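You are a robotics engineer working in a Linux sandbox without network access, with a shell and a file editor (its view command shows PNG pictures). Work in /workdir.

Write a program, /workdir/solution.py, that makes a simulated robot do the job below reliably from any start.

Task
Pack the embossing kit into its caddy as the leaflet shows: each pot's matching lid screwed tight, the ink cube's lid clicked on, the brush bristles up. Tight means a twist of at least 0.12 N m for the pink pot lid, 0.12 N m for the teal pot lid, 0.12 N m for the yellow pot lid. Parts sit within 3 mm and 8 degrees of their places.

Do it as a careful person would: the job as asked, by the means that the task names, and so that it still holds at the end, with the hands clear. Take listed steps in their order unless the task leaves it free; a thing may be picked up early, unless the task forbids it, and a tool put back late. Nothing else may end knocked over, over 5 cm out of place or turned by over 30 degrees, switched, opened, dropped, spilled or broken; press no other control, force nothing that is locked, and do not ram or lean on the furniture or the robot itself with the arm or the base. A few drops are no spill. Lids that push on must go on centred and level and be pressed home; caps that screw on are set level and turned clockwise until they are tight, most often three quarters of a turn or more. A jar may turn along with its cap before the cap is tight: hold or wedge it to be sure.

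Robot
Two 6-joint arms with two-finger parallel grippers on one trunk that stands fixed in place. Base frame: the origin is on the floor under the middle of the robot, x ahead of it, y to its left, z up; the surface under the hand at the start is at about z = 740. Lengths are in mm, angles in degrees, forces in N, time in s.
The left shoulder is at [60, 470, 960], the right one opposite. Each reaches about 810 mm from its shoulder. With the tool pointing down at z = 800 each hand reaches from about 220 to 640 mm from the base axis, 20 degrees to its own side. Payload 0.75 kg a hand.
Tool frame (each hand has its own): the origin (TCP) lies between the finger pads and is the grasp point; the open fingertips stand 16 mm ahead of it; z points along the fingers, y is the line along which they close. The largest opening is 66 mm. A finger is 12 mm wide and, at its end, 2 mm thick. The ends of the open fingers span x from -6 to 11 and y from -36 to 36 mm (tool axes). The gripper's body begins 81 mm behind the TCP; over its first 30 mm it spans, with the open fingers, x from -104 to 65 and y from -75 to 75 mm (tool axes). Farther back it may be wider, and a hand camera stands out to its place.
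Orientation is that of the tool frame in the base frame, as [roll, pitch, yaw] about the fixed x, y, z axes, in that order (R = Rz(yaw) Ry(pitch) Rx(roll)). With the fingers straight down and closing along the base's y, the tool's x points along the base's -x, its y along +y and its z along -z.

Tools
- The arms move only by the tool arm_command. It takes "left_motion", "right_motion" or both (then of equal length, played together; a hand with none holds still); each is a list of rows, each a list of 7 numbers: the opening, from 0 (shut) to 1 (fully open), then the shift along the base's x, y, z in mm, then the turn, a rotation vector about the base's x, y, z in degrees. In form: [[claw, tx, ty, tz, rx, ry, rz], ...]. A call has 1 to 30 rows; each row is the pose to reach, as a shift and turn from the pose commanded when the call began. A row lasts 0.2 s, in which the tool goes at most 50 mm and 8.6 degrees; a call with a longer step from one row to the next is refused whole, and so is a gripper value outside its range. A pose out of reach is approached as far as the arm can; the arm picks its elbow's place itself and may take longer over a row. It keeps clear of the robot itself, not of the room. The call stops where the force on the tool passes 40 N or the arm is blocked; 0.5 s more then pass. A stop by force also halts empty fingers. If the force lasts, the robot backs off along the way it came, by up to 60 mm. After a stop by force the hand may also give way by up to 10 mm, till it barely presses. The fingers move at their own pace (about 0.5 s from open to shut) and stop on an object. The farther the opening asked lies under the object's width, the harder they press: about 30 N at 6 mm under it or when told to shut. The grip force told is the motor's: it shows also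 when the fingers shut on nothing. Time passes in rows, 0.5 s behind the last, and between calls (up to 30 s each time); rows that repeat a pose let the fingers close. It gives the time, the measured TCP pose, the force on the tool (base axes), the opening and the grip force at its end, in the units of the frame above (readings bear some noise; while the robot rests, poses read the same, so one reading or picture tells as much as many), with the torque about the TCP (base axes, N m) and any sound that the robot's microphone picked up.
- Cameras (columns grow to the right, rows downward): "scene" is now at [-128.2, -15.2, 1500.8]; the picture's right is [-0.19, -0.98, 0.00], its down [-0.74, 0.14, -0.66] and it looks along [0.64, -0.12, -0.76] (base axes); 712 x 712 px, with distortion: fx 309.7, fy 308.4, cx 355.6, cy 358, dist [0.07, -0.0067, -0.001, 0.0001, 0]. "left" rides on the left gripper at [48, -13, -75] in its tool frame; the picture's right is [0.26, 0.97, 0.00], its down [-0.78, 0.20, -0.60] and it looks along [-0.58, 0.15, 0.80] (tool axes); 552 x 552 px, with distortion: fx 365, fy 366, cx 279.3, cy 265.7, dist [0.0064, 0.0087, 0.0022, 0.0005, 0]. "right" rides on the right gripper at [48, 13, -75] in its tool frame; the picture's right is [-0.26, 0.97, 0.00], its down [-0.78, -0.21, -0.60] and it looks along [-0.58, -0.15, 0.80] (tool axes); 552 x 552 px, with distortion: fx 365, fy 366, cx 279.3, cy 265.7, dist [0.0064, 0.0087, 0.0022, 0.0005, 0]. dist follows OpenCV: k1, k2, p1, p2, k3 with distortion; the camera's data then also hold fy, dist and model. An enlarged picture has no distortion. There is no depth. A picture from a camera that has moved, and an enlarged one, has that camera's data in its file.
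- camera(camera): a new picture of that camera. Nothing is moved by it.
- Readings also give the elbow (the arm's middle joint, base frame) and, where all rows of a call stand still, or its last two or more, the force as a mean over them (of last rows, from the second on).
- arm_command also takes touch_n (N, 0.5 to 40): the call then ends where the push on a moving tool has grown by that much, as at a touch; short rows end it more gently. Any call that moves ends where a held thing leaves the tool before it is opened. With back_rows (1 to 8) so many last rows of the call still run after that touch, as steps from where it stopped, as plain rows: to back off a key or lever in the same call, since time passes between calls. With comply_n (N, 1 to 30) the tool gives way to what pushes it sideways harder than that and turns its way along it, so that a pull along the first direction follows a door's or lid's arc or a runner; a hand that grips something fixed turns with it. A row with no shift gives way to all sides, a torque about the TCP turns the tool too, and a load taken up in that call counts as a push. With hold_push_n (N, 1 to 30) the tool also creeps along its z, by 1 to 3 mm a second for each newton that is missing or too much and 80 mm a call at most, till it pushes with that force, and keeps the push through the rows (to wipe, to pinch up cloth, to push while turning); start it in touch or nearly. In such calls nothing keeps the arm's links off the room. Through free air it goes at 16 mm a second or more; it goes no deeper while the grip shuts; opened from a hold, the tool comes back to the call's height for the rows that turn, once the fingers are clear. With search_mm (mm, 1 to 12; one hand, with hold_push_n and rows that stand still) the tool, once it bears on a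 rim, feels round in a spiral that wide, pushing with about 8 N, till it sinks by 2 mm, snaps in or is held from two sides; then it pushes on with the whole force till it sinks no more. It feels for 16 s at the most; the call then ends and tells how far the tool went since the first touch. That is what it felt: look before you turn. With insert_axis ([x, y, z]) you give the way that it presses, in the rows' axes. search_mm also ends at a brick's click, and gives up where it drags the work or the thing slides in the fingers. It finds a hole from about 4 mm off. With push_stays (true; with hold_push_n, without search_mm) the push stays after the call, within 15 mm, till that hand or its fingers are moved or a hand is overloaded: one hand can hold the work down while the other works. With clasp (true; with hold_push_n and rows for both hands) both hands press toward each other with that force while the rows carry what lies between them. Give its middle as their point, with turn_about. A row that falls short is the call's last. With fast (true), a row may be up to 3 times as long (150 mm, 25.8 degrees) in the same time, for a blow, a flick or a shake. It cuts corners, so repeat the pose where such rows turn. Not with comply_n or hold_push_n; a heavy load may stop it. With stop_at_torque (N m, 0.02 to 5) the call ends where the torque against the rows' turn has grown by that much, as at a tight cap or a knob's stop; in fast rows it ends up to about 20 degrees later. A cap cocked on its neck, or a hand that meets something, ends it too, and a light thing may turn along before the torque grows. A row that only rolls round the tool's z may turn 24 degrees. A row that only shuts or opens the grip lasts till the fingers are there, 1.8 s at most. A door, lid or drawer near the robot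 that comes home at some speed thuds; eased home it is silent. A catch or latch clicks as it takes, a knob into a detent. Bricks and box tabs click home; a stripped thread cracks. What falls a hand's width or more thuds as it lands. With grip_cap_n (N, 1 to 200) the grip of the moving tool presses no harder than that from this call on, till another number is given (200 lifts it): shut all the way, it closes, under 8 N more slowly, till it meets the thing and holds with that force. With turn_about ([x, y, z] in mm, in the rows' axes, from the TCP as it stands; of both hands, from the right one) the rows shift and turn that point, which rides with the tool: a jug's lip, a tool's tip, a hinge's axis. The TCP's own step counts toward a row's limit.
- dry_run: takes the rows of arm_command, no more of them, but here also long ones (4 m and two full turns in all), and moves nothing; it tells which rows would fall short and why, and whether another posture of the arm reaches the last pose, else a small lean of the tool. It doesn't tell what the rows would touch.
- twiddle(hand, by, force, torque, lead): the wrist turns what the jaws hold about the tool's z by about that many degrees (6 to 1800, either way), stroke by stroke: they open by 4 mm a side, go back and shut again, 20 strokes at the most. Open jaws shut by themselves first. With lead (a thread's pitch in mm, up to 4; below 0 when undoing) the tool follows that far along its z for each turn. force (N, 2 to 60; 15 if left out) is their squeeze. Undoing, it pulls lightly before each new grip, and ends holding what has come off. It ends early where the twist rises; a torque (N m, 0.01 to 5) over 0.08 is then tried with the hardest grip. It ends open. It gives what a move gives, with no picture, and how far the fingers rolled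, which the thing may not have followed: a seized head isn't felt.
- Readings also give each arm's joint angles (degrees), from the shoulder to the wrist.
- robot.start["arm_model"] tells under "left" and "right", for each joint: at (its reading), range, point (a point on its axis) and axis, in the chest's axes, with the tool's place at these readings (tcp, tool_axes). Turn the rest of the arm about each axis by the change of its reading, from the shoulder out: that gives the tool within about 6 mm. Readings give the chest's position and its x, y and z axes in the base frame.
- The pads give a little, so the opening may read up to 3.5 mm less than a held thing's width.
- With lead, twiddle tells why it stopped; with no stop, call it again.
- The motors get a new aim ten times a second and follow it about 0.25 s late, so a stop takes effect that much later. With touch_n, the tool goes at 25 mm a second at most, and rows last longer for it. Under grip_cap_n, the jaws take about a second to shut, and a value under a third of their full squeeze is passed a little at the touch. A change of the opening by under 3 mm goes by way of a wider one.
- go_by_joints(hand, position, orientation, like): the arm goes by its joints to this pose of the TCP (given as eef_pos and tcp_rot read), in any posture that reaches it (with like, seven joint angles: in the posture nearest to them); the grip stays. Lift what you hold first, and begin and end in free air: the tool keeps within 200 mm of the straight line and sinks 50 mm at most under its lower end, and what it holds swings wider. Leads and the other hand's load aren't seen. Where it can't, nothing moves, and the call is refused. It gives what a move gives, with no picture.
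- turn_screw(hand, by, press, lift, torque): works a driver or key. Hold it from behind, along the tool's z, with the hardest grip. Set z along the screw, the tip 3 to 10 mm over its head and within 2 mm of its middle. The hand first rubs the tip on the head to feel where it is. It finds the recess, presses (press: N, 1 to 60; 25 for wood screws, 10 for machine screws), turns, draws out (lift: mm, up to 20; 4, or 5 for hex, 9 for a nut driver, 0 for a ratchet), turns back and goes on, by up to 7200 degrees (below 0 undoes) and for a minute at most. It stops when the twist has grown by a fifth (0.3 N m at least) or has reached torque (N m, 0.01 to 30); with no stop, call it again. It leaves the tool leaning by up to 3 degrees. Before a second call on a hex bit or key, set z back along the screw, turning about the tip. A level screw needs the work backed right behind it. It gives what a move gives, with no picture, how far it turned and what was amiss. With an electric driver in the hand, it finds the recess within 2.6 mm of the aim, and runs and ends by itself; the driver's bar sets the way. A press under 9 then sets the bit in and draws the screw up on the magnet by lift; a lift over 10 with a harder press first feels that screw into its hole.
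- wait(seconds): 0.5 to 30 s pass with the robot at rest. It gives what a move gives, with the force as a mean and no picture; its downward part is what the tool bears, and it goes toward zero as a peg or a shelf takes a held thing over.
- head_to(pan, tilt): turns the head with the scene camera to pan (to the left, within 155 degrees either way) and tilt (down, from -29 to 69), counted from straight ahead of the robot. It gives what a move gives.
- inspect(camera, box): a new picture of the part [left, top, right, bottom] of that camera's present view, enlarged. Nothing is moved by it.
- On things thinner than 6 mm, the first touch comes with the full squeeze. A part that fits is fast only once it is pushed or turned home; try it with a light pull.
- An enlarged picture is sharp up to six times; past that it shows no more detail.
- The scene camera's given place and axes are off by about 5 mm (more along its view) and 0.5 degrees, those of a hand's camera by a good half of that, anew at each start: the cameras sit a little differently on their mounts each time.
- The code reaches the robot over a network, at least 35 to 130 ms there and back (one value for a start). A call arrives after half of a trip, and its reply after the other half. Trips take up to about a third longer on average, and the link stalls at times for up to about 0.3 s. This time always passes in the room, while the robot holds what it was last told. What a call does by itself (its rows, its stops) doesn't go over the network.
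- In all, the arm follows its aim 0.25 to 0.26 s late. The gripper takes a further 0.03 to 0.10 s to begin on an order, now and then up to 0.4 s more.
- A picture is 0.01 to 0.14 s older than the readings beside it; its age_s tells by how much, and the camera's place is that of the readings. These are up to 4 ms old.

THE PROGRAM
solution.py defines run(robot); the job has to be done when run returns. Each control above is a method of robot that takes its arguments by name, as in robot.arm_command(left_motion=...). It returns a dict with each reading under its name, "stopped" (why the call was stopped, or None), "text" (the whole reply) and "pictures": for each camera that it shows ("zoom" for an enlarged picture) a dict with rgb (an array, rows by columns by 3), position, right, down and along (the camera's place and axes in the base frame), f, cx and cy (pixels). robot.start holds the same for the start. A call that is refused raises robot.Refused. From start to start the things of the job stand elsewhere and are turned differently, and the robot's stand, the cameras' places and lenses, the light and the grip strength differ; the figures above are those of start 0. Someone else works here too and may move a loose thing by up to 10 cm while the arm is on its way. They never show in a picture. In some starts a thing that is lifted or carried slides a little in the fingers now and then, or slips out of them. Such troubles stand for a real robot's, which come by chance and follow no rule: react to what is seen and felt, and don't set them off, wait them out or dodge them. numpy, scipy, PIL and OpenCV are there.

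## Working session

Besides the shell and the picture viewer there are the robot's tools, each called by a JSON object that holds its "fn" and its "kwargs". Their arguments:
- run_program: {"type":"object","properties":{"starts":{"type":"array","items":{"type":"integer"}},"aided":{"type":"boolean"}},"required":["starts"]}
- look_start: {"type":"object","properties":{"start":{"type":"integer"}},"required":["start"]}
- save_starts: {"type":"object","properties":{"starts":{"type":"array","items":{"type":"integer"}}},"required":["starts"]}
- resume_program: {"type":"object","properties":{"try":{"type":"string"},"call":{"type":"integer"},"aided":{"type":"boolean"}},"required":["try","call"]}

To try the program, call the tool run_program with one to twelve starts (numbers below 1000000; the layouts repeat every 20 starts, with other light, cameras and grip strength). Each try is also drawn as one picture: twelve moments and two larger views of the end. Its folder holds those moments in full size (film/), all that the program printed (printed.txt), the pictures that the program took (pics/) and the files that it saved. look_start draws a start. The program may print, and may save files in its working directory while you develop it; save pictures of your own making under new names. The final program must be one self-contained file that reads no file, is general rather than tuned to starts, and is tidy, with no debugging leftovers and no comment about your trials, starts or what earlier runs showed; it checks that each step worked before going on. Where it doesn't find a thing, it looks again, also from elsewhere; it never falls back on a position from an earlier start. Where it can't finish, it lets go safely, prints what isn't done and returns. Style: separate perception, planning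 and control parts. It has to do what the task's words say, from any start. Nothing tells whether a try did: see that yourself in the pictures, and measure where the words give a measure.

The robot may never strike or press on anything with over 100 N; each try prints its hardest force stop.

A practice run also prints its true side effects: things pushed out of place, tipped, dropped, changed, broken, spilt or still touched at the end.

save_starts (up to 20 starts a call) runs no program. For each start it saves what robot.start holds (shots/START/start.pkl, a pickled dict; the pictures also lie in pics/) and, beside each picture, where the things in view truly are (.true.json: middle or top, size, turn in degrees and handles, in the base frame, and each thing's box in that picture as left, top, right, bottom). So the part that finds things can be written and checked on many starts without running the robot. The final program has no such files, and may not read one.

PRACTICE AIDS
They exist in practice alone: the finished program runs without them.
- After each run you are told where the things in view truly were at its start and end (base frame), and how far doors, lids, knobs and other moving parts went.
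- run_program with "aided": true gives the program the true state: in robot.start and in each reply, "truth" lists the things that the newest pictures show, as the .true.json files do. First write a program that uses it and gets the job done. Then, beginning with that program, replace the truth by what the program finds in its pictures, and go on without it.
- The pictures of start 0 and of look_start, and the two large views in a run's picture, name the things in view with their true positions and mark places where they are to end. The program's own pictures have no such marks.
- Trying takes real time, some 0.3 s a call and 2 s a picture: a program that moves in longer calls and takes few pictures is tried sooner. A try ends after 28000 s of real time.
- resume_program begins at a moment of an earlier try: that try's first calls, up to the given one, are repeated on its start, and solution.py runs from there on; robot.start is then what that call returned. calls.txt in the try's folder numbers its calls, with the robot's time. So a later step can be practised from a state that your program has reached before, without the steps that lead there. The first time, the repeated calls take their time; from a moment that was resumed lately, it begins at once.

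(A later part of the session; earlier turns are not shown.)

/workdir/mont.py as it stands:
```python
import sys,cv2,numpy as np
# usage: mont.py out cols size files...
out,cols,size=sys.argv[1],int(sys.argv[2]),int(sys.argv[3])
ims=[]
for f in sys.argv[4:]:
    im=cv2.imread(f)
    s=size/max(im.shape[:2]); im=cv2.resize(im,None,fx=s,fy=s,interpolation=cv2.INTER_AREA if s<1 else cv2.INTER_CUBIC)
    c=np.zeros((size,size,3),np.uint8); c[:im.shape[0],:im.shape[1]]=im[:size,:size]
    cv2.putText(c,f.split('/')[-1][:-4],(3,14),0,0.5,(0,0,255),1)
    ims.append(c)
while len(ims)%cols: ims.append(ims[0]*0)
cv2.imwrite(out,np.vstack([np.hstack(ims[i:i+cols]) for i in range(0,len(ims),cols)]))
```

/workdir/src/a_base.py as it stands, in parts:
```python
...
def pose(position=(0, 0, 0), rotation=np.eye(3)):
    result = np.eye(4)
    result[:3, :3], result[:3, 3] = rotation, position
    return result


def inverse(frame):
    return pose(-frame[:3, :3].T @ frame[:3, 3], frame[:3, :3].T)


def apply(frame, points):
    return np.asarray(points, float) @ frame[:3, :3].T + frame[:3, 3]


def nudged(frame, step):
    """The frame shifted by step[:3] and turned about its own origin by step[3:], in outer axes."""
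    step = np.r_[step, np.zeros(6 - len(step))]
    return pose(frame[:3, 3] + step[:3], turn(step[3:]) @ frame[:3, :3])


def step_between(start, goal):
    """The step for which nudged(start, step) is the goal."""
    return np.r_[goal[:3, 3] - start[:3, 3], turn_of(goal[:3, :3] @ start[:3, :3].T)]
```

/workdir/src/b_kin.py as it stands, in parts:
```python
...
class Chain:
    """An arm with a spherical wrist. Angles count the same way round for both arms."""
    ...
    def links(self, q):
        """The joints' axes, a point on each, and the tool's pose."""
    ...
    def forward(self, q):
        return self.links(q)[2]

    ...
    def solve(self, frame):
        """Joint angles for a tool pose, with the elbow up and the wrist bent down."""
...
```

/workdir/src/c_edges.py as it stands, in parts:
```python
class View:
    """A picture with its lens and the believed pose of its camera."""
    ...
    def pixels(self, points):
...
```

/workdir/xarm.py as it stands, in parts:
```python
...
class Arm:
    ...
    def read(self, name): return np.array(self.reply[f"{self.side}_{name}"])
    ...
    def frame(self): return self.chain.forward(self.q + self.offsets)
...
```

View /workdir/v/a.png

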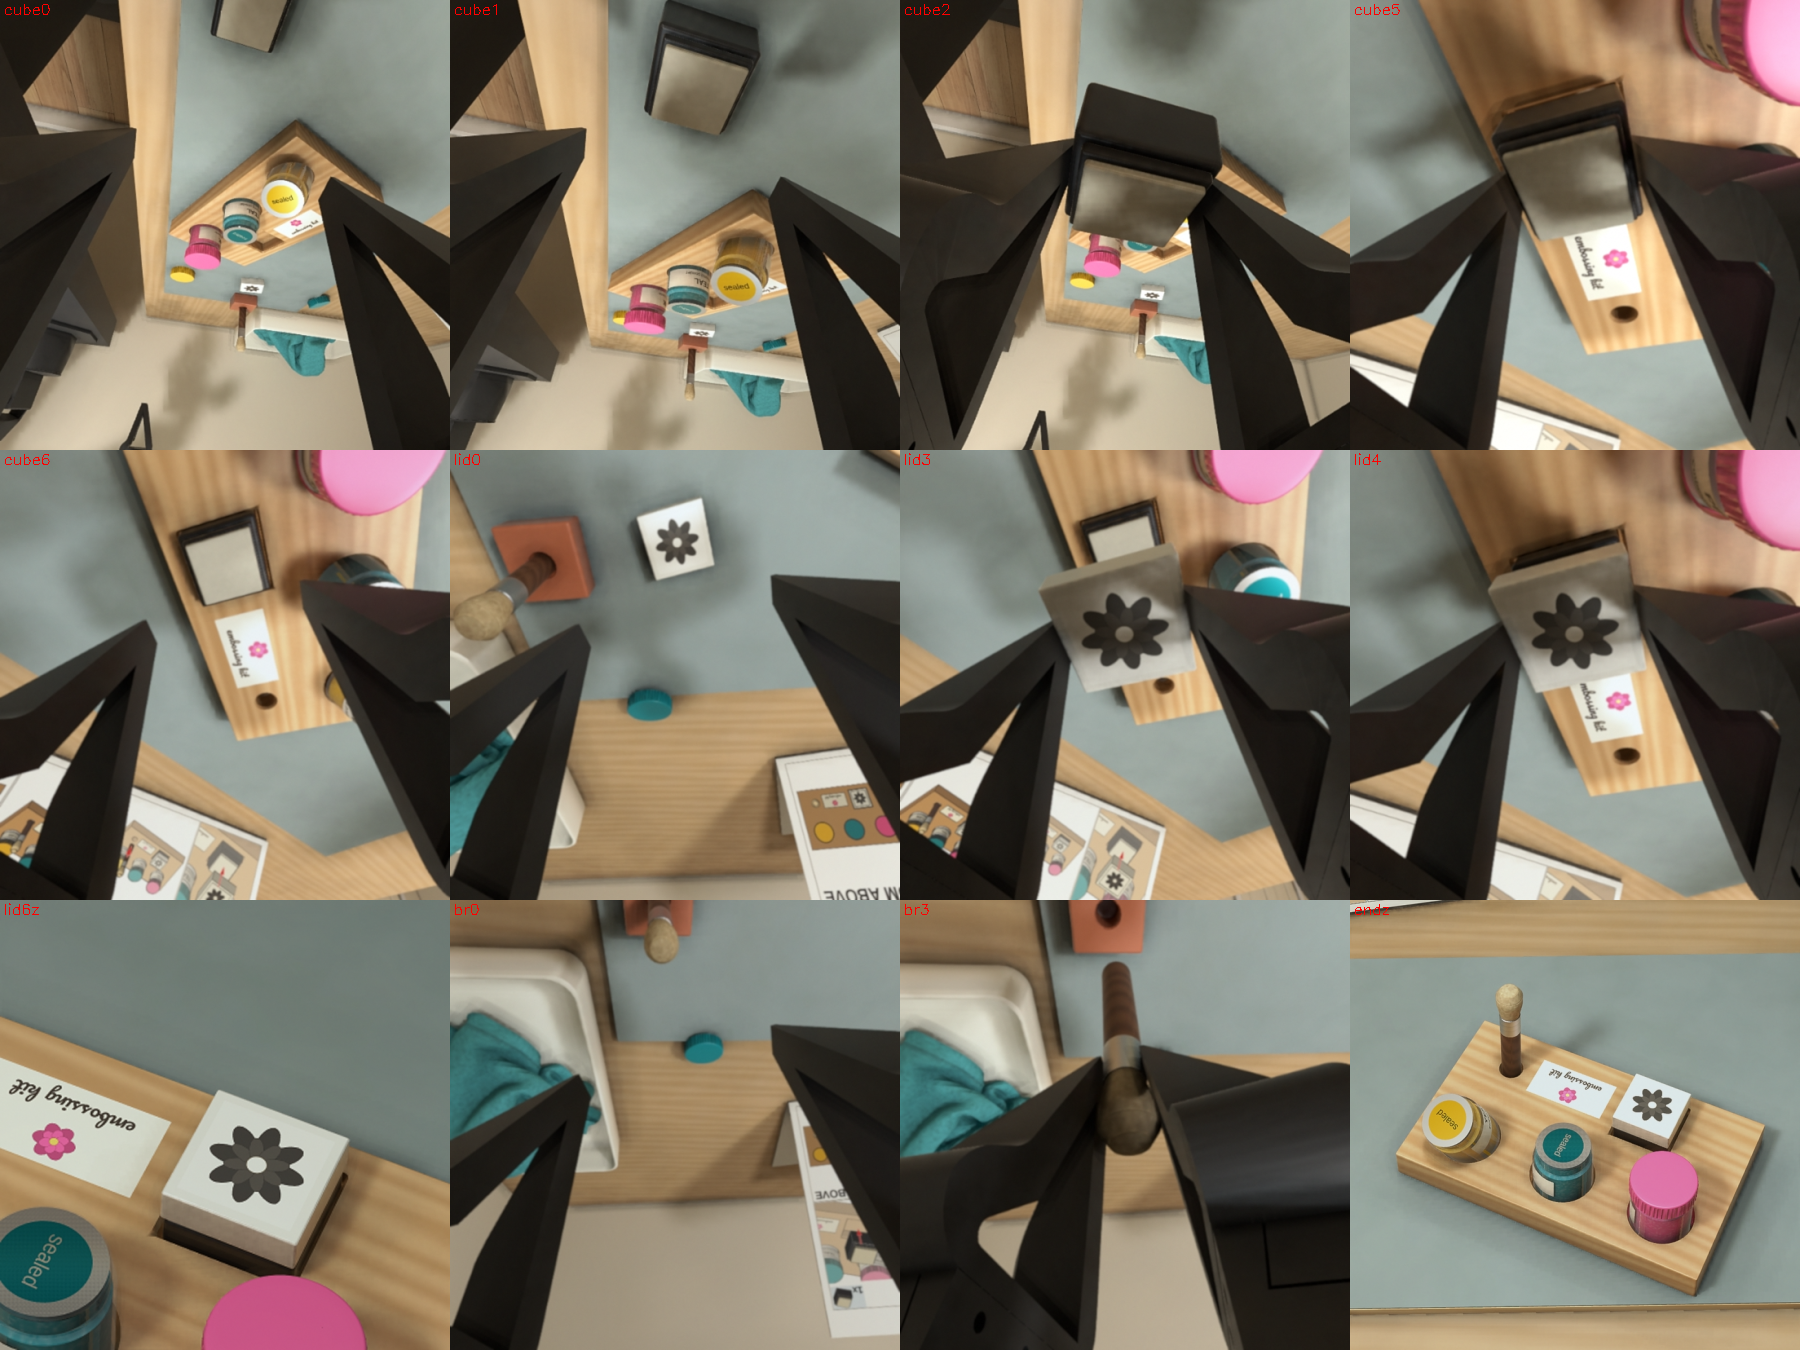

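```bash
cd /workdir; python3 - <<'E'
import cv2,pickle,json,glob,numpy as np
for f in ['runs/002_start0/z0.png','runs/002_start0/z6.png','runs/013_start13/endz.png']: print(cv2.imread(f).shape)
print(glob.glob('shots/0/*'),glob.glob('shots/0/pics/*'))
for s in range(20):
    T={}
    for f in glob.glob(f'shots/{s}/**/*.true.json',recursive=True):
        d=json.load(open(f)); d=d if isinstance(d,list) else d.get('things',d)
        for t in d: T[t['name']]=t
    st=pickle.load(open(f'shots/{s}/start.pkl','rb'))
    b=T['embossing kit project board']; c=np.array(b['centre'])
    print(s,b['centre'][:2],b['yaw'],*[(n[-7:],(np.array(T[n]['centre'])-c*[1,1,0]).astype(int).tolist(),T[n]['yaw'],T[n]['size'] if s<2 else '',T[n].get('tilt') if s<2 else '') for n in ('embossing kit leaflet','shirt basket','brush stand') if n in T],st['head pan, tilt'] if 'head pan, tilt' in st else '',st['pictures']['scene']['f'], st['chest position'])
print([k for k in st]); print(T.keys())
E
tail -12 runs/002_start0/solution.py
```

```text
(712, 712, 3)
(712, 712, 3)
(712, 712, 3)
['shots/0/start.pkl', 'shots/0/pics'] ['shots/0/pics/000_scene.png', 'shots/0/pics/000_left.json', 'shots/0/pics/000_left.png', 'shots/0/pics/000_scene.json', 'shots/0/pics/000_scene.true.json', 'shots/0/pics/000_right.true.json', 'shots/0/pics/000_right.png', 'shots/0/pics/000_left.true.json', 'shots/0/pics/000_right.json']
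0 [404.0, -134.0] -90.0 ('leaflet', [300, 49, 873], -85.0, [420.0, 193.0, 265.0], 0) ('h stand', [15, -315, 760], -90.0, [48.0, 48.0, 22.0], 0) [-10.9, 49.0] 309.7 [0.1, -0.0, 960.0]
1 [455.0, -25.0] -90.0 ('h stand', [15, -315, 760], -90.0, [48.0, 48.0, 22.0], 0) [2.8, 54.6] 352.4 [-0.1, -0.2, 959.9]
2 [405.0, -175.0] -90.0 ('leaflet', [306, 11, 873], -82.0, '', '') ('h stand', [15, -315, 760], -90.0, '', '') [-17.4, 49.8] 340.2 [0.0, 0.2, 959.9]
3 [451.0, -4.0] -89.0 ('h stand', [21, -315, 760], -89.0, '', '') [-1.8, 44.7] 302.3 [0.3, -0.2, 959.9]
4 [436.0, -25.0] -88.0 ('leaflet', [308, -70, 873], -87.0, '', '') ('h stand', [28, -314, 760], -88.0, '', '') [-3.7, 51.9] 264.8 [-0.1, -0.0, 960.2]
5 [405.0, -75.0] -90.0 ('leaflet', [306, 44, 873], -92.0, '', '') ('h stand', [15, -315, 760], -90.0, '', '') [-15.3, 58.1] 249.2 [0.1, 0.1, 959.9]
6 [485.0, -121.0] -92.0 ('leaflet', [287, 68, 873], -89.0, '', '') ('h stand', [3, -315, 760], -92.0, '', '') [-12.9, 42.8] 266.2 [0.0, 0.0, 960.0]
7 [455.0, -25.0] -90.0 ('leaflet', [313, 5, 873], -101.0, '', '') ('h stand', [15, -315, 760], -90.0, '', '') [-3.3, 47.0] 243.6 [0.2, 0.2, 960.0]
8 [470.0, -54.0] -90.0 ('h stand', [14, -315, 760], -90.0, '', '') [-4.9, 56.1] 244.3 [-0.2, -0.1, 960.0]
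9 [405.0, -25.0] -90.0 ('leaflet', [298, 5, 873], -95.0, '', '') ('h stand', [15, -315, 760], -90.0, '', '') [-6.1, 64.6] 251.8 [-0.1, 0.2, 960.0]
10 [432.0, -23.0] -93.0 ('leaflet', [300, -105, 873], -91.0, '', '') ('h stand', [-1, -315, 760], -93.0, '', '') [1.4, 46.6] 334.0 [-0.2, 0.0, 960.0]
11 [480.0, 22.0] -90.0 ('h stand', [17, -315, 760], -90.0, '', '') [-3.1, 59.9] 278.0 [-0.1, 0.1, 960.1]
12 [455.0, -75.0] -90.0 ('h stand', [15, -315, 760], -90.0, '', '') [-2.3, 49.6] 249.1 [-0.0, -0.0, 960.0]
13 [438.0, -32.0] -90.0 ('h stand', [17, -315, 760], -90.0, '', '') [0.0, 44.0] 351.9 [0.0, -0.0, 959.9]
14 [455.0, -25.0] -90.0 ('h stand', [15, -315, 760], -90.0, '', '') [-4.6, 43.8] 333.7 [0.0, -0.0, 960.1]
15 [405.0, -101.0] -89.0 ('leaflet', [295, -128, 873], -95.0, '', '') ('h stand', [21, -315, 760], -89.0, '', '') [-2.8, 59.9] 309.8 [-0.0, -0.1, 960.0]
16 [438.0, -143.0] -92.0 ('leaflet', [298, -99, 873], -95.0, '', '') ('h stand', [6, -315, 760], -92.0, '', '') [-15.2, 47.0] 341.5 [0.2, 0.1, 960.1]
17 [451.0, -19.0] -92.0 ('h stand', [6, -315, 760], -92.0, '', '') [-6.1, 46.8] 271.6 [-0.1, -0.2, 960.1]
18 [456.0, -19.0] -89.0 ('h stand', [19, -314, 760], -89.0, '', '') [1.7, 46.5] 272.5 [-0.1, 0.0, 960.0]
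19 [495.0, -70.0] -87.0 ('h stand', [31, -314, 760], -87.0, '', '') [-5.5, 44.3] 348.4 [-0.0, 0.0, 959.9]
['stopped', 'text', 'clock', 'left_eef_pos', 'left_tcp_rot', 'left_ft_force', 'left_moment', 'left_finger_gap', 'left_gripper_force', 'left_joint angles', 'left_elbow', 'right_eef_pos', 'right_tcp_rot', 'right_ft_force', 'right_moment', 'right_finger_gap', 'right_gripper_force', 'right_joint angles', 'right_elbow', 'chest position', 'chest axes', 'head pan, tilt', 'pictures', 'arm_model']
dict_keys(['kit caddy', 'pink powder pot', 'teal powder pot', 'yellow powder pot', 'mini ink cube', 'dusting brush', 'pink pot lid', 'teal pot lid', 'yellow pot lid', 'ink cube lid', 'embossing kit project board', 'brush stand'])
import numpy as np, cv2
def run(robot):
    r=robot.arm_command(left_motion=[[1,-10*i,30*i,10*i,0,0,0] for i in range(1,11)],right_motion=[[1,-10*i,-10*i,0,0,0,0] for i in range(1,11)])
    print(r['text']); print(r.keys(), r['pictures'].keys())
    for i,b in enumerate([[240,230,400,360],[245,250,325,310],[315,240,395,300],[245,295,325,355],[315,285,395,345],[305,325,400,405],[250,400,295,445],[315,395,360,440],[430,330,480,400],[190,370,235,415]]):
        r=robot.inspect(camera='scene',box=b)
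        p=r['pictures']['zoom']
        print({k:(v if k!='rgb' else v.shape) for k,v in p.items()})
        cv2.imwrite(f'z{i}.png',p['rgb'][:,:,::-1])
    print(r['text']); print(r.keys())
    print(r.get('truth'))
```

```bash
cd /workdir; ls runs/013_start13/film | head -20; python3 mont.py v/a.png 2 700 runs/013_start13/film/*0[25]*.* shots/8/pics/000_scene.png shots/9/pics/000_scene.png
```

```text
00_147s.png
01_166s.png
02_176s.png
03_197s.png
04_208s.png
05_231s.png
06_244s.png
07_274s.png
08_288s.png
09_320s.png
10_338s.png
11_361s.png
```

View /workdir/v/a.png

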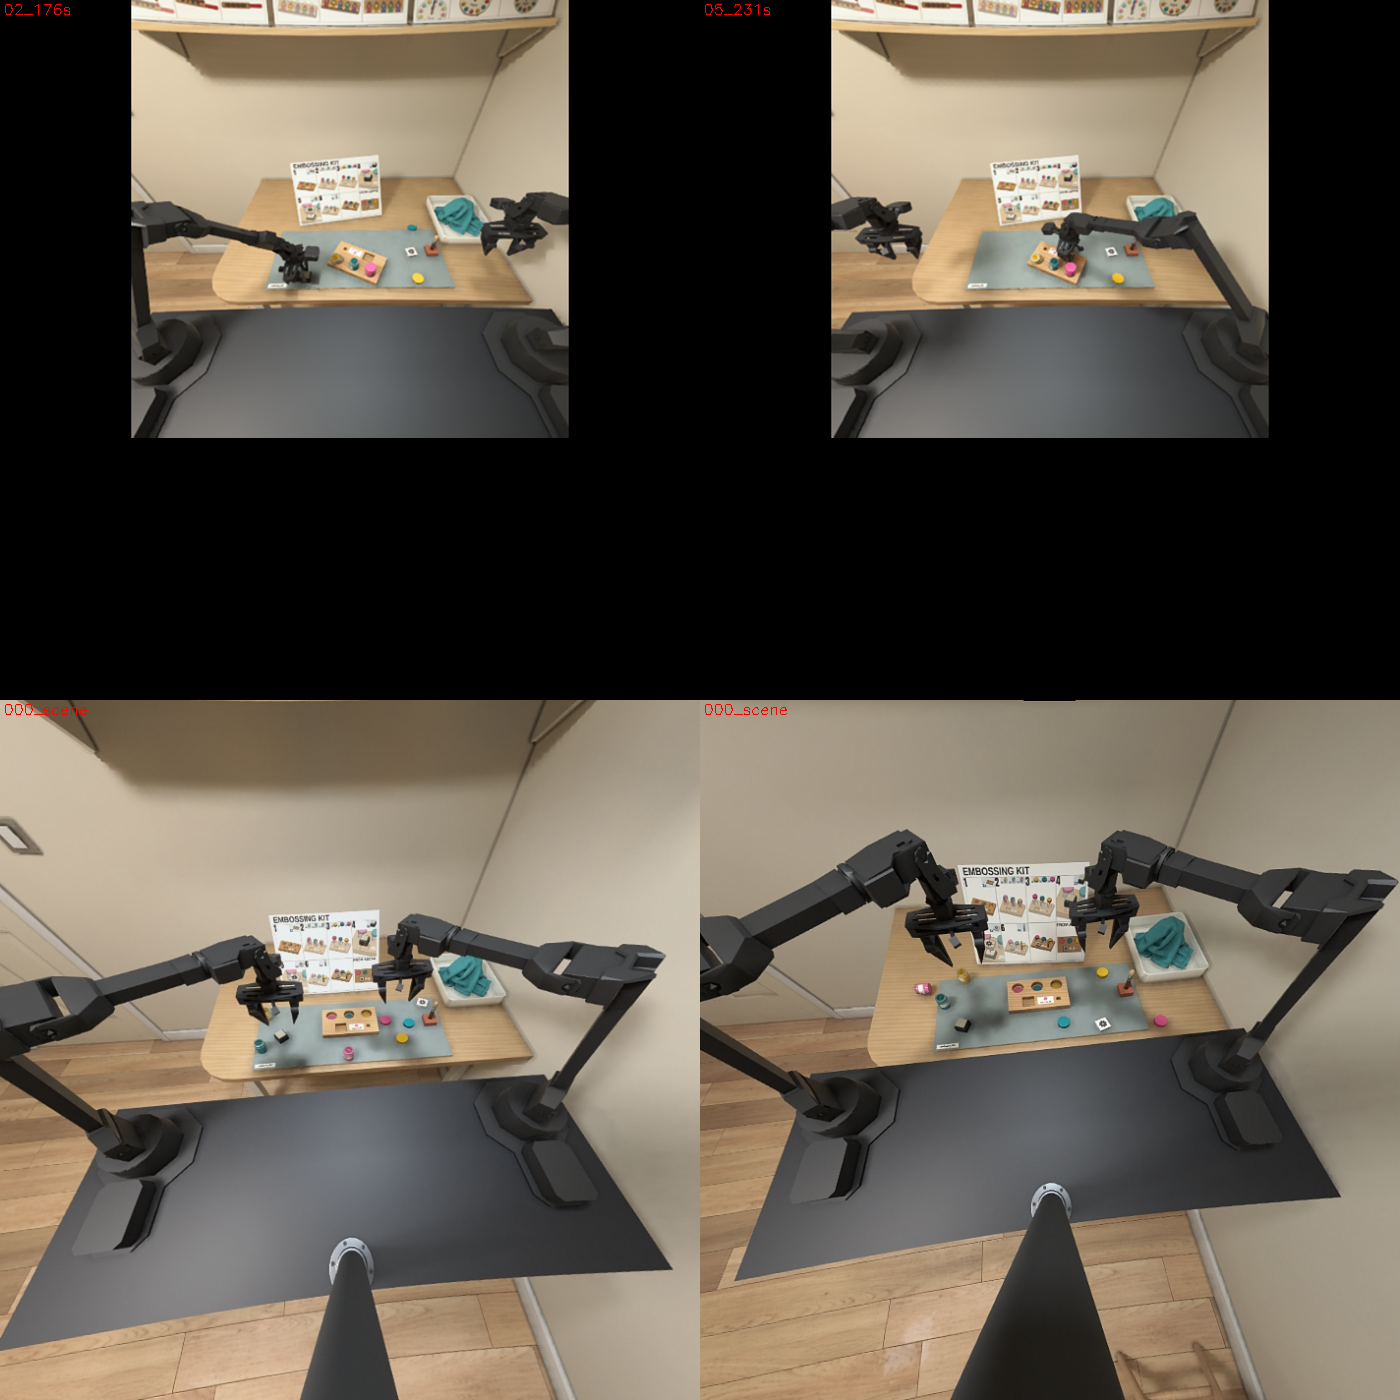

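```bash
cd /workdir; grep -h ">>" runs/007_start13/log.txt runs/012_start13/log.txt | grep -v "None \['stops" | cut -c1-500 | head; cat finfit.py; head -30 runs/005_start13/log.txt | cut -c1-400 | grep -v "^left_\|^right_"; grep -m3 "position" runs/002_start0/printed.txt | cut -c1-400
```

```text
   >> stopped in row 7 (left hand): the held thing left the tool; the commanded pose is now the measured one ['stopped in row 7 (left hand): the held thing left the tool; the commanded pose is now the measured one']
   >> None ["right hand out of reach, approached as far as the arm can: row 1 (row 1: the arm can't take that pose from this posture; short by 4.0 mm and 1.0 degrees)"]
   >> None ["right hand out of reach, approached as far as the arm can: row 1 (row 1: the arm can't take that pose from this posture; short by 6.0 mm and 1.0 degrees)"]
   >> None ["right hand out of reach, approached as far as the arm can: row 1 (row 1: the arm can't take that pose from this posture; short by 20.0 mm and 6.0 degrees)"]
   >> stopped in row 3 (right hand): the force on the tool passed its limit at 40 N (the readings are from after the stop); the commanded pose is now the measured one ['stops so far: 1, the hardest at 40 N', 'stopped in row 3 (right hand): the force on the tool passed its limit at 40 N (the readings are from after the stop); the commanded pose is now the measured one']
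from cadfit import *
FACES=[(0,1,2,3),(4,5,6,7),(0,1,5,4),(1,2,6,5),(2,3,7,6),(3,0,4,7)]
def block_edges(c,eye,n=None):
    mid=c.mean(0); vis=[];o=[]
    for f in FACES:
        v=c[list(f)]; nn=np.cross(v[2]-v[0],v[3]-v[1]); nn*=np.sign(nn@(v.mean(0)-mid)); vis.append(nn@(eye-v.mean(0))>0)
    for i,j in itertools.combinations(range(6),2):
        e=sorted(set(FACES[i])&set(FACES[j]))
        if e and i!=1:
            k=24 if i>1 else 6; sh=(np.arange(k)[:,None]+.75)/(k+.5); a,b=c[e]
            o.append((edge(a+sh*(b-a),unit(b-a),unit(mid-(a+b)/2),-BRIGHT,1 if np.linalg.norm(a-b)>4 else .3),np.full(k,vis[i]!=vis[j])))
    return o
g=dict(x0=-5.,x1=5.,zt=16.,yi=0.,yo=2.,X0=-12.,X1=12.,Yi=0.,Yo=16.,X1o=12.)
def fing(g,gap,eye):
    o=[]
    for s in(1,-1):
        c=np.array([[g['x0'],g['yi'],g['zt']],[g['x1'],g['yi'],g['zt']],[g['x1'],g['yo'],g['zt']],[g['x0'],g['yo'],g['zt']],
                    [g['X0'],g['Yi'],-20],[g['X1'],g['Yi'],-20],[g['X1o'],g['Yo'],-20],[g['X0'],g['Yo'],-20]])
        c[:,1]=(c[:,1]+gap/2)*s; o+=block_edges(c,eye)
    return np.vstack([a for a,b in o]),np.concatenate([b for a,b in o])
S=[]
for d in ('runs/004_start4','runs/004_start13'):
    for l in pickle.load(open(d+'/log.pkl','rb')):
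        if l['name'][0]=='f':
            h=l['name'].split('_')[1]; gap=l['read'][h+'_finger_gap']
            im=cv2.imread(f"{d}/{l['name']}.png")
            if gap>25: S.append((View(dict(l['cam'],rgb=im[:,:,::-1]),pickle.load(open(f'{d}/mount_{h}.pkl','rb'))),gap,im,d[-2:]+h))
keys=list(g)
for wd in (20,20,15,12,8,8,5,5,3,3,3,2,2,2):
    H=np.eye(len(keys))*.5;b=np.zeros(len(keys))
    for v,gap,im,_ in S:
        E,m=fing(g,gap,v.frame[:3,3]); A,miss,sure,vis=edge_equations(v,v.hidden,np.eye(4),E[m],wd); w=sure*E[m][:,12]
        B=np.array([np.sum((fing(dict(g,**{k:g[k]+1e-3}),gap,v.frame[:3,3])[0]-E)[m][:,:3]/1e-3*A[:,:3],1) for k in keys]).T
        H+=B.T@(B*w[:,None]); b+=B.T@(w*miss)
    for k,x in zip(keys,np.linalg.solve(H,b)): g[k]+=x
print({k:round(float(x),2) for k,x in g.items()})
for i,(v,gap,im,n) in enumerate(S):
    ol=lambda eye:(lambda E,m:E[m])(*fing(g,gap,eye))
    f=fit_edges(v,v.hidden,ol,np.eye(4),np.eye(4),np.diag([.01]*3+[1e3]*3),(5,3,2,2)); print(n,gap,f.frame[:3,3],round(f.support,2))
    draw(v,np.eye(4),ol(v.frame[:3,3]),im); cv2.imwrite(f'v/f{i}.png',im)
every row is in reach
left hand would fall short: row 1 (row 1: the arm is stretched; short by 346.0 mm and 0.0 degrees; no clear posture reaches the last pose from here)
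clock: 8.1
chest position: [0.0, -0.0, 959.9]
chest axes: [[1.0, 0.0, 0.0], [0.0, 1.0, 0.0], [0.0, 0.0, 1.0]]
head pan, tilt: [0.0, 44.0]
clock: 71.4
chest position: [0.1, -0.0, 960.0]
dict_keys(['stopped', 'text', 'clock', 'left_eef_pos', 'left_tcp_rot', 'left_ft_force', 'left_moment', 'left_finger_gap', 'left_gripper_force', 'left_joint angles', 'left_elbow', 'right_eef_pos', 'right_tcp_rot', 'right_ft_force', 'right_moment', 'right_finger_gap', 'right_gripper_force', 'right_joint angles', 'right_elbow', "left joints allow a turn about the tool's z of", "right joints allow a t
{'position': array([-128.2,  -15.2, 1500.8]), 'right': array([-0.1898, -0.9818,  0.    ]), 'down': array([-0.7415,  0.1433, -0.6555]), 'along': array([ 0.6436, -0.1244, -0.7552]), 'f': 1388.2, 'cx': 513.2, 'cy': 635.4, 'age_s': 0.109, 'rgb': (712, 712, 3)}
```

```bash
cd /workdir
python3 - <<'E'
exec(open('src/a_base.py').read()); exec(open('src/c_edges.py').read())
import pickle
np.set_printoptions(precision=1,suppress=True)
# platform corners from starts 8, 9
for s,pts in ((8,[(103,1112-700),(547,1074-700),(672,1268-700)]),(9,[(785-700,1080-700),(1243-700,1028-700),(1340-700,1196-700),(735-700,1280-700)])):
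    p=pickle.load(open(f'shots/{s}/start.pkl','rb'))['pictures']['scene']; v=View(p)
    K=np.array([[p['f'],0,p['cx']],[0,p['fy'],p['cy']],[0,0,1]])
    for u in pts:
        n=cv2.undistortPoints(np.array([[u]],float)*712/700,K,np.array(p['dist']))[0,0]; d=v.frame[:3,:3]@np.r_[n,1]
        print(s,v.frame[:3,3]+d*(833-v.frame[2,3])/d[2])
E
```

```text
8 [167.6 631.8 833. ]
8 [ 176.1 -625.2  833. ]
8 [-246. -616.  833.]
9 [154.  651.3 833. ]
9 [ 179.1 -609.7  833. ]
9 [-242.6 -616.4  833. ]
9 [-247.5  595.4  833. ]
```

```bash
cd /workdir; mkdir -p old; cp -r src old/src0; cat > src/h_arm.py <<'E'


# ---------------------------------------------------------------- control: one arm

STIFFNESS = np.array([43, 265, 227, 78, 37, 10.4])          # of the joints' servos, N m per radian
WRIST, SHOULDER_AND_WRIST = [3, 4, 5], [1, 3, 4, 5]


class Setback(Exception):
    """A step went wrong; the job goes on with a new look at the table."""


class Arm:
    """Moves one arm along joint paths, allowing for the lag of its soft joints."""

    def __init__(self, robot, side):
        self.robot, self.side, self.reply = robot, side, robot.start
        self.model = ArmModel(robot.start, side)
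        self.opening = OPENING
        self.command = None
        self.heard = ""

    def reading(self, name):
        return np.array(self.reply[f"{self.side}_{name}"])

    @property
    def joints(self):
        return self.model.chain.solve(pose_read(self.reply, self.side))

    @property
    def tool(self):
        return self.model.tool(self.joints)

    @property
    def gap(self):
        return float(self.reading("finger_gap"))

    def lag(self, q, way):
        """By how much the command leads each joint while that moves the given way."""
        reach = np.linalg.norm((self.model.chain.links(q)[1][3] - self.model.chain.shoulder)[:2])
        return np.where(way > 0, [0.1, -0.45, -0.1, 0.08, 0.05, 0.1],
                        [-0.1, -0.0044 * reach, -0.65, -0.08, -0.05, -0.1])

    def anchor(self):
        """Make the commanded pose known again, by commanding the present one outright."""
        self.command = self.joints + self.lag(self.joints, np.ones(6))
        goal = self.model.chain.forward(self.command)
        self.reply = self.robot.go_by_joints(
            hand=self.side, position=goal[:3, 3].tolist(), like=self.reading("joint angles").tolist(),
            orientation=Rotation.from_matrix(goal[:3, :3]).as_euler("xyz", degrees=True).tolist())

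    def send(self, steps):
        rows = [[min(self.opening / OPENING, 1.0), *map(float, step)] for step in steps]
        self.reply = self.robot.arm_command(**{f"{self.side}_motion": rows})
        self.heard += " ".join(line for line in self.reply["text"].splitlines() if line.startswith("heard"))

    def play(self, commands, rest=1):
        """Command these joint angles one after the other."""
        aims = [self.model.chain.forward(self.command)]
        for command in commands:
            step = step_between(aims[-1], self.model.chain.forward(command))
            count = int(max(np.linalg.norm(step[:3]) / 48, np.linalg.norm(step[3:]) / 8.3)) + 1
            aims += [nudged(aims[-1], step * (i + 1) / count) for i in range(count)]
        aims += aims[-1:] * rest
        for first in range(0, len(aims) - 1, 30):
            self.command = None
            self.send([step_between(aims[first], aim) for aim in aims[first + 1:first + 31]])
            if self.reply["stopped"] or "out of reach" in self.reply["text"]:
                raise Setback(self.reply["stopped"] or f"the {self.side} arm fell short")
        self.command = commands[-1]

    def follow(self, path, rest=1):
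        """Move along joint angles."""
        start = last = self.joints
        lag, commands = self.command - start, []
        for q in path:
            way = q - last
            moving, wanted = np.abs(way) > 0.05, self.lag(q, way)
            lag = np.where(moving & ((np.abs(q - start) > 1.5) | ((wanted - lag) * way > 0)), wanted, lag)
            last = np.where(moving, q, last)
            commands.append(q + lag)
        self.play(commands, rest)

    def slide(self, goal, pace=12, rest=1):
        """Move the tool in a straight line."""
        self.follow([self.model.joints(frame) for frame in line(self.tool, goal, pace)], rest)

    def glide(self, point, shift, pace, joints=SHOULDER_AND_WRIST, facing=None):
        """Shift a point of the tool a short way, leaving the joints that stick most at rest."""
        start = self.joints
        goal = self.model.joints_for_shift(start, point, shift, joints, facing)
        self.follow(np.linspace(start, goal, int(np.linalg.norm(shift) / pace) + 2)[1:])

    def home_in(self, goal, point, way=Z, tolerance=0.4):
        """Bring a point of the tool onto the line through its goal, with the wrist alone."""
        for _ in range(7):
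            miss = apply(goal, point) - apply(self.tool, point)
            miss -= (miss @ way) * way
            if np.linalg.norm(miss) < tolerance:
                return
            swing = self.tool[:3, 2]
            self.glide(point, miss - way * (miss @ swing) / (way @ swing), 10, WRIST, goal)
        if np.linalg.norm(miss) > 1.5:
            raise Setback(f"the {self.side} hand does not get to its place")

    def grip(self, opening):
        self.opening = opening
        self.play([self.command], rest=4)

    def pressing(self, command, point, force):
        """The command with which a point of the tool presses straight down by so many newtons more."""
        torque = -force * self.model.chain.slopes(command, point)[2] / 1000
        return command + np.degrees(np.degrees(torque) / STIFFNESS)
E
cat >> src/b_kin.py <<'E'

    def slopes(self, q, point):
        """Shift of a point of the tool and turn of the tool per degree of each joint."""
        axes, points, tool = self.links(q)
        return np.r_[np.radians(np.cross(axes, apply(tool, point) - points)).T, axes.T]


def pose_read(reply, side):
    rotation = Rotation.from_euler("xyz", reply[f"{side}_tcp_rot"], degrees=True)
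    return pose(reply[f"{side}_eef_pos"], rotation.as_matrix())


def pose_of_camera(picture):
    axes = np.array([picture["right"], picture["down"], picture["along"]]).T
    return pose(picture["position"], Rotation.from_matrix(axes).as_matrix())


class ArmModel:
    """Where tool and hand camera truly are at given joint readings."""

    ERROR_SIZES = np.array([1, 0.7, 0.7, 3, 3, 4] + [3] * 3 + [3] * 3 + [0.4] * 3)

    def __init__(self, start, side):
        self.side = side
        self.chain = Chain(start["arm_model"][side], np.array(start["chest position"]))
        self.mount = inverse(pose_read(start, side)) @ pose_of_camera(start["pictures"][side])
        self.errors = np.zeros(15)      # of the joints' zeros, the shoulder's place and the camera's mount

    def tool(self, q):
        return nudged(self.chain.forward(q + self.errors[:6]), self.errors[6:9])

    def camera(self, q):
        return self.tool(q) @ nudged(self.mount, self.errors[9:])

    def joints(self, tool):
        return self.chain.solve(nudged(tool, -self.errors[6:9])) - self.errors[:6]

    def joints_for_shift(self, q, point, shift, joints, facing=None):
        """Joint angles that shift a point of the tool with some joints only, turning the tool least."""
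        q, weights = q.copy(), np.array([10, 10, 10, 1, 1, 3])
        place = apply(self.tool(q), point) + shift
        facing = self.tool(q) if facing is None else facing
        for _ in range(3):
            miss = np.r_[place - apply(self.tool(q), point), step_between(self.tool(q), facing)[3:]]
            slopes = self.chain.slopes(q + self.errors[:6], point)[:, joints]
            q[joints] += np.linalg.lstsq(slopes * weights[:, None], miss * weights, rcond=None)[0]
        return q
E
cat >> src/a_base.py <<'E'


def line(start, goal, pace):
    """Evenly spaced frames that lead from the start to the goal."""
    step = step_between(start, goal)
    count = int(max(np.linalg.norm(step[:3]) / pace, np.linalg.norm(step[3:]) / 5)) + 1
    return [nudged(start, step * (i + 1) / count) for i in range(count)]
E
cat > dev.py <<'E'


# ======== development harness (not part of the final program)
import pickle, time as _time
np.set_printoptions(precision=2,suppress=True,linewidth=200)
LOG=open('log.txt','w')
def log(*a): print(*a,file=LOG,flush=True)
class Rec:
    def __init__(s,robot):
        s.r=robot; s.start=robot.start; s.Refused=robot.Refused; s.n=0; s.truth={}; s.f=open('rec.pkl','wb'); s.clock=0; s.note('start',{},robot.start)
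    def note(s,name,kw,r):
        for t in r.get('truth',[]): s.truth[t['name']]=t
        s.clock=r.get('clock',s.clock)
        d=dict(r); d['pictures']={k:dict(p,rgb=cv2.imencode('.jpg',p['rgb'][:,:,::-1],[1,97,cv2.IMWRITE_JPEG_SAMPLING_FACTOR,0x111111])[1]) for k,p in r.get('pictures',{}).items()}
        pickle.dump((name,kw,d),s.f); s.f.flush()
        extra=[l for l in r['text'].split('\n') if not l.startswith(('stops so','clock','left_','right_','chest','head','left joints','right joints'))]
        if name in('arm_command','go_by_joints') and extra: log('   >>',s.n,extra)
    def __getattr__(s,name):
        def call(**kw):
            s.n+=1; r=getattr(s.r,name)(**kw); s.note(name,kw,r); return r
        return call
E
cat src/a_base.py src/b_kin.py src/c_edges.py src/h_arm.py dev.py > solution.py; cat >> solution.py <<'E'
OPENING=66.
def run(robot):
    robot=Rec(robot); t0=_time.time()
    for side,s in(('left',1),('right',-1)):
        A=Arm(robot,side); log(side,A.tool[:3,3],A.joints); A.anchor()
        g=A.model.joints(pose(A.model.chain.shoulder+[200,20*s,60],np.diag([-1.,1,-1]))); a=A.joints
        A.follow(np.linspace(a,g,int(np.abs(a-g).max()/5)+2)[1:]); log(g,A.joints,A.command-A.joints)
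        A.grip(0); print(side,A.reading('gripper_force'),A.gap,end=' '); A.grip(66)
    v=View(robot.camera(camera='scene')['pictures']['scene'])
    for y in(320,-80,-480):
        u=v.pixels([[x,y+d,z] for x in(230,760) for d in(-200,200) for z in(740,800)]); c=(u.min(0)+u.max(0))/2; h=np.ptp(u,axis=0).max()/2
        robot.inspect(camera='scene',box=[int(c[0]-h),int(c[1]-h),int(c[0]+h),int(c[1]+h)])
    print(round(_time.time()-t0))
E
```

```text
(no output)
```

{"fn": "run_program", "kwargs": {"starts": [0,1,3,5,7,9], "aided": true}}

```text
start 0: the program ran to its end; ended at 16 s after 12 calls; force stops 0; side effects: none; picture: runs/014_start0/film.png
truly, at the start (base frame, mm): kit caddy middle [472.0, -134.0, 760.0], turned 99.0 degrees; pink powder pot middle [307.0, 110.0, 773.0], turned -56.0 degrees; teal powder pot middle [303.0, -217.0, 773.0], turned -38.0 degrees; yellow powder pot middle [448.0, 270.0, 760.0], turned 178.0 degrees; mini ink cube middle [299.0, -58.0, 763.0], turned -96.0 degrees; dusting brush middle [419.0, -449.0, 803.0], turned 90.0 degrees; pink pot lid middle [359.0, -332.0, 755.0], turned 106.0 degrees; teal pot lid middle [488.0, -438.0, 755.0], turned 179.0 degrees; yellow pot lid middle [495.0, 22.0, 755.0], turned -12.0 degrees; ink cube lid middle [341.0, -436.0, 755.0], turned 53.0 degrees; embossing kit project board middle [404.0, -134.0, 744.0], turned -90.0 degrees; brush stand middle [419.0, -449.0, 760.0], turned -90.0 degrees; embossing kit leaflet middle [704.0, -85.0, 873.0], turned -85.0 degrees; teal t-shirt middle [609.0, -628.0, 776.0], its own corners (two of the hem, then the upper outer ends) [[605.0, -549.0, 745.0], [613.0, -621.0, 745.0], [511.0, -677.0, 745.0], [686.0, -573.0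, 745.0]], the middle of its top edge [586.0, -712.0, 749.0], 20% lying open
truly, at the end (base frame, mm): kit caddy middle [472.0, -134.0, 760.0], turned 99.0 degrees; pink powder pot middle [307.0, 110.0, 773.0], turned -56.0 degrees; teal powder pot middle [303.0, -217.0, 773.0], turned -38.0 degrees; yellow powder pot middle [448.0, 270.0, 760.0], turned 178.0 degrees; mini ink cube middle [299.0, -58.0, 763.0], turned -96.0 degrees; dusting brush middle [419.0, -449.0, 803.0], turned 90.0 degrees; pink pot lid middle [359.0, -332.0, 755.0], turned 106.0 degrees; teal pot lid middle [488.0, -438.0, 755.0], turned 179.0 degrees; yellow pot lid middle [495.0, 22.0, 755.0], turned -12.0 degrees; ink cube lid middle [341.0, -436.0, 755.0], turned 53.0 degrees; brush stand middle [419.0, -449.0, 760.0], turned -90.0 degrees; teal t-shirt middle [609.0, -628.0, 776.0], its own corners (two of the hem, then the upper outer ends) [[605.0, -549.0, 745.0], [613.0, -621.0, 745.0], [511.0, -677.0, 745.0], [686.0, -573.0, 745.0]], the middle of its top edge [586.0, -712.0, 749.0], 20% lying open
left 23.3 0.1 right 23.1 0.0 17

start 1: the program ran to its end; ended at 16 s after 12 calls; force stops 0; side effects: none; picture: runs/014_start1/film.png
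truly, at the start (base frame, mm): kit caddy middle [459.0, 54.0, 760.0], turned 4.0 degrees; pink powder pot middle [584.0, 243.0, 773.0], turned -89.0 degrees; teal powder pot middle [371.0, 289.0, 773.0], turned -95.0 degrees; yellow powder pot middle [512.0, 383.0, 760.0], turned 1.0 degrees; mini ink cube middle [398.0, 224.0, 763.0], turned 40.0 degrees; dusting brush middle [470.0, -340.0, 803.0], turned 90.0 degrees; pink pot lid middle [472.0, -91.0, 755.0], turned 0.0 degrees; teal pot lid middle [366.0, -206.0, 755.0], turned 90.0 degrees; yellow pot lid middle [501.0, -241.0, 755.0], turned 62.0 degrees; ink cube lid middle [534.0, -328.0, 755.0], turned 155.0 degrees; embossing kit project board middle [455.0, -25.0, 744.0], turned -90.0 degrees; brush stand middle [470.0, -340.0, 760.0], turned -90.0 degrees
truly, at the end (base frame, mm): kit caddy middle [459.0, 54.0, 760.0], turned 4.0 degrees; pink powder pot middle [584.0, 243.0, 773.0], turned -89.0 degrees; teal powder pot middle [371.0, 289.0, 773.0], turned -95.0 degrees; yellow powder pot middle [512.0, 383.0, 760.0], turned 1.0 degrees; mini ink cube middle [398.0, 224.0, 763.0], turned 40.0 degrees; dusting brush middle [470.0, -340.0, 803.0], turned 90.0 degrees; pink pot lid middle [472.0, -91.0, 755.0], turned 0.0 degrees; teal pot lid middle [366.0, -206.0, 755.0], turned 90.0 degrees; yellow pot lid middle [501.0, -241.0, 755.0], turned 62.0 degrees; ink cube lid middle [534.0, -328.0, 755.0], turned 155.0 degrees; brush stand middle [470.0, -340.0, 760.0], turned -90.0 degrees
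left 25.3 0.2 right 25.5 0.0 18

start 3: the program ran to its end; ended at 17 s after 12 calls; force stops 0; side effects: none; picture: runs/014_start3/film.png
truly, at the start (base frame, mm): kit caddy middle [463.0, 40.0, 760.0], turned 92.0 degrees; pink powder pot middle [421.0, 282.0, 773.0], turned 116.0 degrees; teal powder pot middle [613.0, 256.0, 768.0], turned 171.0 degrees; yellow powder pot middle [525.0, 392.0, 764.0], turned 125.0 degrees; mini ink cube middle [328.0, 83.0, 763.0], turned -83.0 degrees; dusting brush middle [472.0, -319.0, 803.0], turned 91.0 degrees; pink pot lid middle [581.0, -110.0, 755.0], turned 73.0 degrees; teal pot lid middle [423.0, -413.0, 746.0], turned 50.0 degrees; yellow pot lid middle [360.0, -260.0, 755.0], turned 91.0 degrees; ink cube lid middle [581.0, -223.0, 755.0], turned -106.0 degrees; embossing kit project board middle [451.0, -4.0, 744.0], turned -89.0 degrees; brush stand middle [472.0, -319.0, 760.0], turned -89.0 degrees
truly, at the end (base frame, mm): kit caddy middle [463.0, 40.0, 760.0], turned 92.0 degrees; pink powder pot middle [421.0, 282.0, 773.0], turned 116.0 degrees; teal powder pot middle [613.0, 256.0, 768.0], turned 171.0 degrees; yellow powder pot middle [525.0, 392.0, 764.0], turned 125.0 degrees; mini ink cube middle [328.0, 83.0, 763.0], turned -83.0 degrees; dusting brush middle [472.0, -319.0, 803.0], turned 91.0 degrees; pink pot lid middle [581.0, -110.0, 755.0], turned 73.0 degrees; teal pot lid middle [423.0, -413.0, 746.0], turned 50.0 degrees; yellow pot lid middle [360.0, -260.0, 755.0], turned 91.0 degrees; ink cube lid middle [581.0, -223.0, 755.0], turned -106.0 degrees; brush stand middle [472.0, -319.0, 760.0], turned -89.0 degrees
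left 24.2 0.0 right 24.0 0.0 16

start 5: the program ran to its end; ended at 16 s after 12 calls; force stops 0; side effects: none; picture: runs/014_start5/film.png
truly, at the start (base frame, mm): kit caddy middle [413.0, -88.0, 760.0], turned -34.0 degrees; pink powder pot middle [415.0, 210.0, 773.0], turned 125.0 degrees; teal powder pot middle [397.0, 69.0, 773.0], turned 107.0 degrees; yellow powder pot middle [289.0, 164.0, 773.0], turned -66.0 degrees; mini ink cube middle [510.0, 206.0, 763.0], turned 116.0 degrees; dusting brush middle [420.0, -390.0, 803.0], turned 90.0 degrees; pink pot lid middle [465.0, -240.0, 755.0], turned 90.0 degrees; teal pot lid middle [337.0, -388.0, 755.0], turned 180.0 degrees; yellow pot lid middle [274.0, -304.0, 755.0], turned 133.0 degrees; ink cube lid middle [366.0, -455.0, 751.0], turned 103.0 degrees; brush stand middle [420.0, -390.0, 760.0], turned -90.0 degrees; embossing kit project board middle [405.0, -75.0, 744.0], turned -90.0 degrees; embossing kit leaflet middle [711.0, -31.0, 873.0], turned -92.0 degrees; teal t-shirt middle [610.0, -578.0, 776.0], its own corners (two of the hem, then the upper outer ends) [[605.0, -498.0, 745.0], [613.0, -571.0, 745.0], [511.0, -627.0, 745.0], [686.0, -523.0, 745.0]], the middle of its top edge [586.0, -662.0, 749.0], 20% lying open
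truly, at the end (base frame, mm): kit caddy middle [413.0, -88.0, 760.0], turned -34.0 degrees; pink powder pot middle [415.0, 210.0, 773.0], turned 125.0 degrees; teal powder pot middle [397.0, 69.0, 773.0], turned 107.0 degrees; yellow powder pot middle [289.0, 164.0, 773.0], turned -66.0 degrees; mini ink cube middle [510.0, 206.0, 763.0], turned 116.0 degrees; dusting brush middle [420.0, -390.0, 803.0], turned 90.0 degrees; pink pot lid middle [465.0, -240.0, 755.0], turned 90.0 degrees; teal pot lid middle [337.0, -388.0, 755.0], turned 180.0 degrees; yellow pot lid middle [274.0, -304.0, 755.0], turned 133.0 degrees; ink cube lid middle [366.0, -455.0, 751.0], turned 103.0 degrees; brush stand middle [420.0, -390.0, 760.0], turned -90.0 degrees; teal t-shirt middle [610.0, -578.0, 776.0], its own corners (two of the hem, then the upper outer ends) [[605.0, -498.0, 745.0], [613.0, -571.0, 745.0], [511.0, -627.0, 745.0], [686.0, -523.0, 745.0]], the middle of its top edge [586.0, -662.0, 749.0], 20% lying open; shirt basket middle [600.0, -574.0, 765.0], turned -180.0 degrees
left 23.6 0.2 right 25.2 0.0 18

start 7: the program ran to its end; ended at 16 s after 12 calls; force stops 0; side effects: none; picture: runs/014_start7/film.png
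truly, at the start (base frame, mm): kit caddy middle [441.0, -21.0, 760.0], turned 153.0 degrees; pink powder pot middle [577.0, 166.0, 773.0], turned 43.0 degrees; teal powder pot middle [322.0, 183.0, 773.0], turned 145.0 degrees; yellow powder pot middle [432.0, 280.0, 773.0], turned 70.0 degrees; mini ink cube middle [619.0, 253.0, 760.0], turned -85.0 degrees; dusting brush middle [470.0, -340.0, 803.0], turned 90.0 degrees; pink pot lid middle [471.0, -269.0, 755.0], turned 163.0 degrees; teal pot lid middle [400.0, -225.0, 755.0], turned -142.0 degrees; yellow pot lid middle [587.0, -226.0, 755.0], turned -100.0 degrees; ink cube lid middle [459.0, -414.0, 746.0], turned 150.0 degrees; embossing kit project board middle [455.0, -25.0, 744.0], turned -90.0 degrees; brush stand middle [470.0, -340.0, 760.0], turned -90.0 degrees; embossing kit leaflet middle [768.0, -20.0, 873.0], turned -101.0 degrees
truly, at the end (base frame, mm): kit caddy middle [441.0, -21.0, 760.0], turned 153.0 degrees; pink powder pot middle [577.0, 166.0, 773.0], turned 43.0 degrees; teal powder pot middle [322.0, 183.0, 773.0], turned 145.0 degrees; yellow powder pot middle [432.0, 280.0, 773.0], turned 70.0 degrees; mini ink cube middle [619.0, 253.0, 760.0], turned -85.0 degrees; dusting brush middle [470.0, -340.0, 803.0], turned 90.0 degrees; pink pot lid middle [471.0, -269.0, 755.0], turned 163.0 degrees; teal pot lid middle [400.0, -225.0, 755.0], turned -142.0 degrees; yellow pot lid middle [587.0, -226.0, 755.0], turned -100.0 degrees; ink cube lid middle [459.0, -414.0, 746.0], turned 150.0 degrees; brush stand middle [470.0, -340.0, 760.0], turned -90.0 degrees
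left 23.3 0.0 right 23.5 0.3 17

start 9: the program ran to its end; ended at 16 s after 12 calls; force stops 0; side effects: none; picture: runs/014_start9/film.png
truly, at the start (base frame, mm): kit caddy middle [437.0, -25.0, 760.0], turned -90.0 degrees; pink powder pot middle [511.0, 384.0, 760.0], turned 178.0 degrees; teal powder pot middle [434.0, 306.0, 773.0], turned -12.0 degrees; yellow powder pot middle [543.0, 239.0, 773.0], turned 176.0 degrees; mini ink cube middle [337.0, 240.0, 763.0], turned 159.0 degrees; dusting brush middle [420.0, -340.0, 803.0], turned 90.0 degrees; pink pot lid middle [282.0, -432.0, 746.0], turned -177.0 degrees; teal pot lid middle [313.0, -102.0, 755.0], turned 58.0 degrees; yellow pot lid middle [513.0, -276.0, 755.0], turned 35.0 degrees; ink cube lid middle [287.0, -232.0, 755.0], turned -71.0 degrees; brush stand middle [420.0, -340.0, 760.0], turned -90.0 degrees; embossing kit project board middle [405.0, -25.0, 744.0], turned -90.0 degrees; embossing kit leaflet middle [703.0, -20.0, 873.0], turned -95.0 degrees
truly, at the end (base frame, mm): kit caddy middle [437.0, -25.0, 760.0], turned -90.0 degrees; pink powder pot middle [511.0, 384.0, 760.0], turned 178.0 degrees; teal powder pot middle [434.0, 306.0, 773.0], turned -12.0 degrees; yellow powder pot middle [543.0, 239.0, 773.0], turned 176.0 degrees; mini ink cube middle [337.0, 240.0, 763.0], turned 159.0 degrees; dusting brush middle [420.0, -340.0, 803.0], turned 90.0 degrees; pink pot lid middle [282.0, -432.0, 746.0], turned -177.0 degrees; teal pot lid middle [313.0, -102.0, 755.0], turned 58.0 degrees; yellow pot lid middle [513.0, -276.0, 755.0], turned 35.0 degrees; ink cube lid middle [287.0, -232.0, 755.0], turned -71.0 degrees; brush stand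 middle [420.0, -340.0, 760.0], turned -90.0 degrees; teal t-shirt middle [609.0, -528.0, 776.0], its own corners (two of the hem, then the upper outer ends) [[605.0, -449.0, 745.0], [613.0, -521.0, 745.0], [511.0, -577.0, 745.0], [686.0, -473.0, 745.0]], the middle of its top edge [586.0, -612.0, 749.0], 20% lying open; shirt basket middle [600.0, -525.0, 765.0], turned -180.0 degrees
left 25.7 0.2 right 26.1 0.1 15
```

```bash
cd /workdir; cat runs/014_start0/log.txt
```

```text
left [349.4  55.8 964.5] [-55.04  31.78  61.92  -0.06  87.08 -54.94]
[  5.71 -29.81 125.56   0.    84.25   5.71] [  5.18 -29.23 125.15   0.02  84.28   5.28] [ 0.63 -1.46  0.31  0.   -0.08  0.53]
right [ 387.1 -349.4 1045.5] [20.27 -1.72 94.84 -0.05 87.32 20.17]
[ -5.71 -29.82 125.57   0.    84.25  -5.71] [ -5.15 -29.25 125.36  -0.03  84.19  -5.25] [-0.66 -1.45  0.11  0.11  0.01 -0.56]
```

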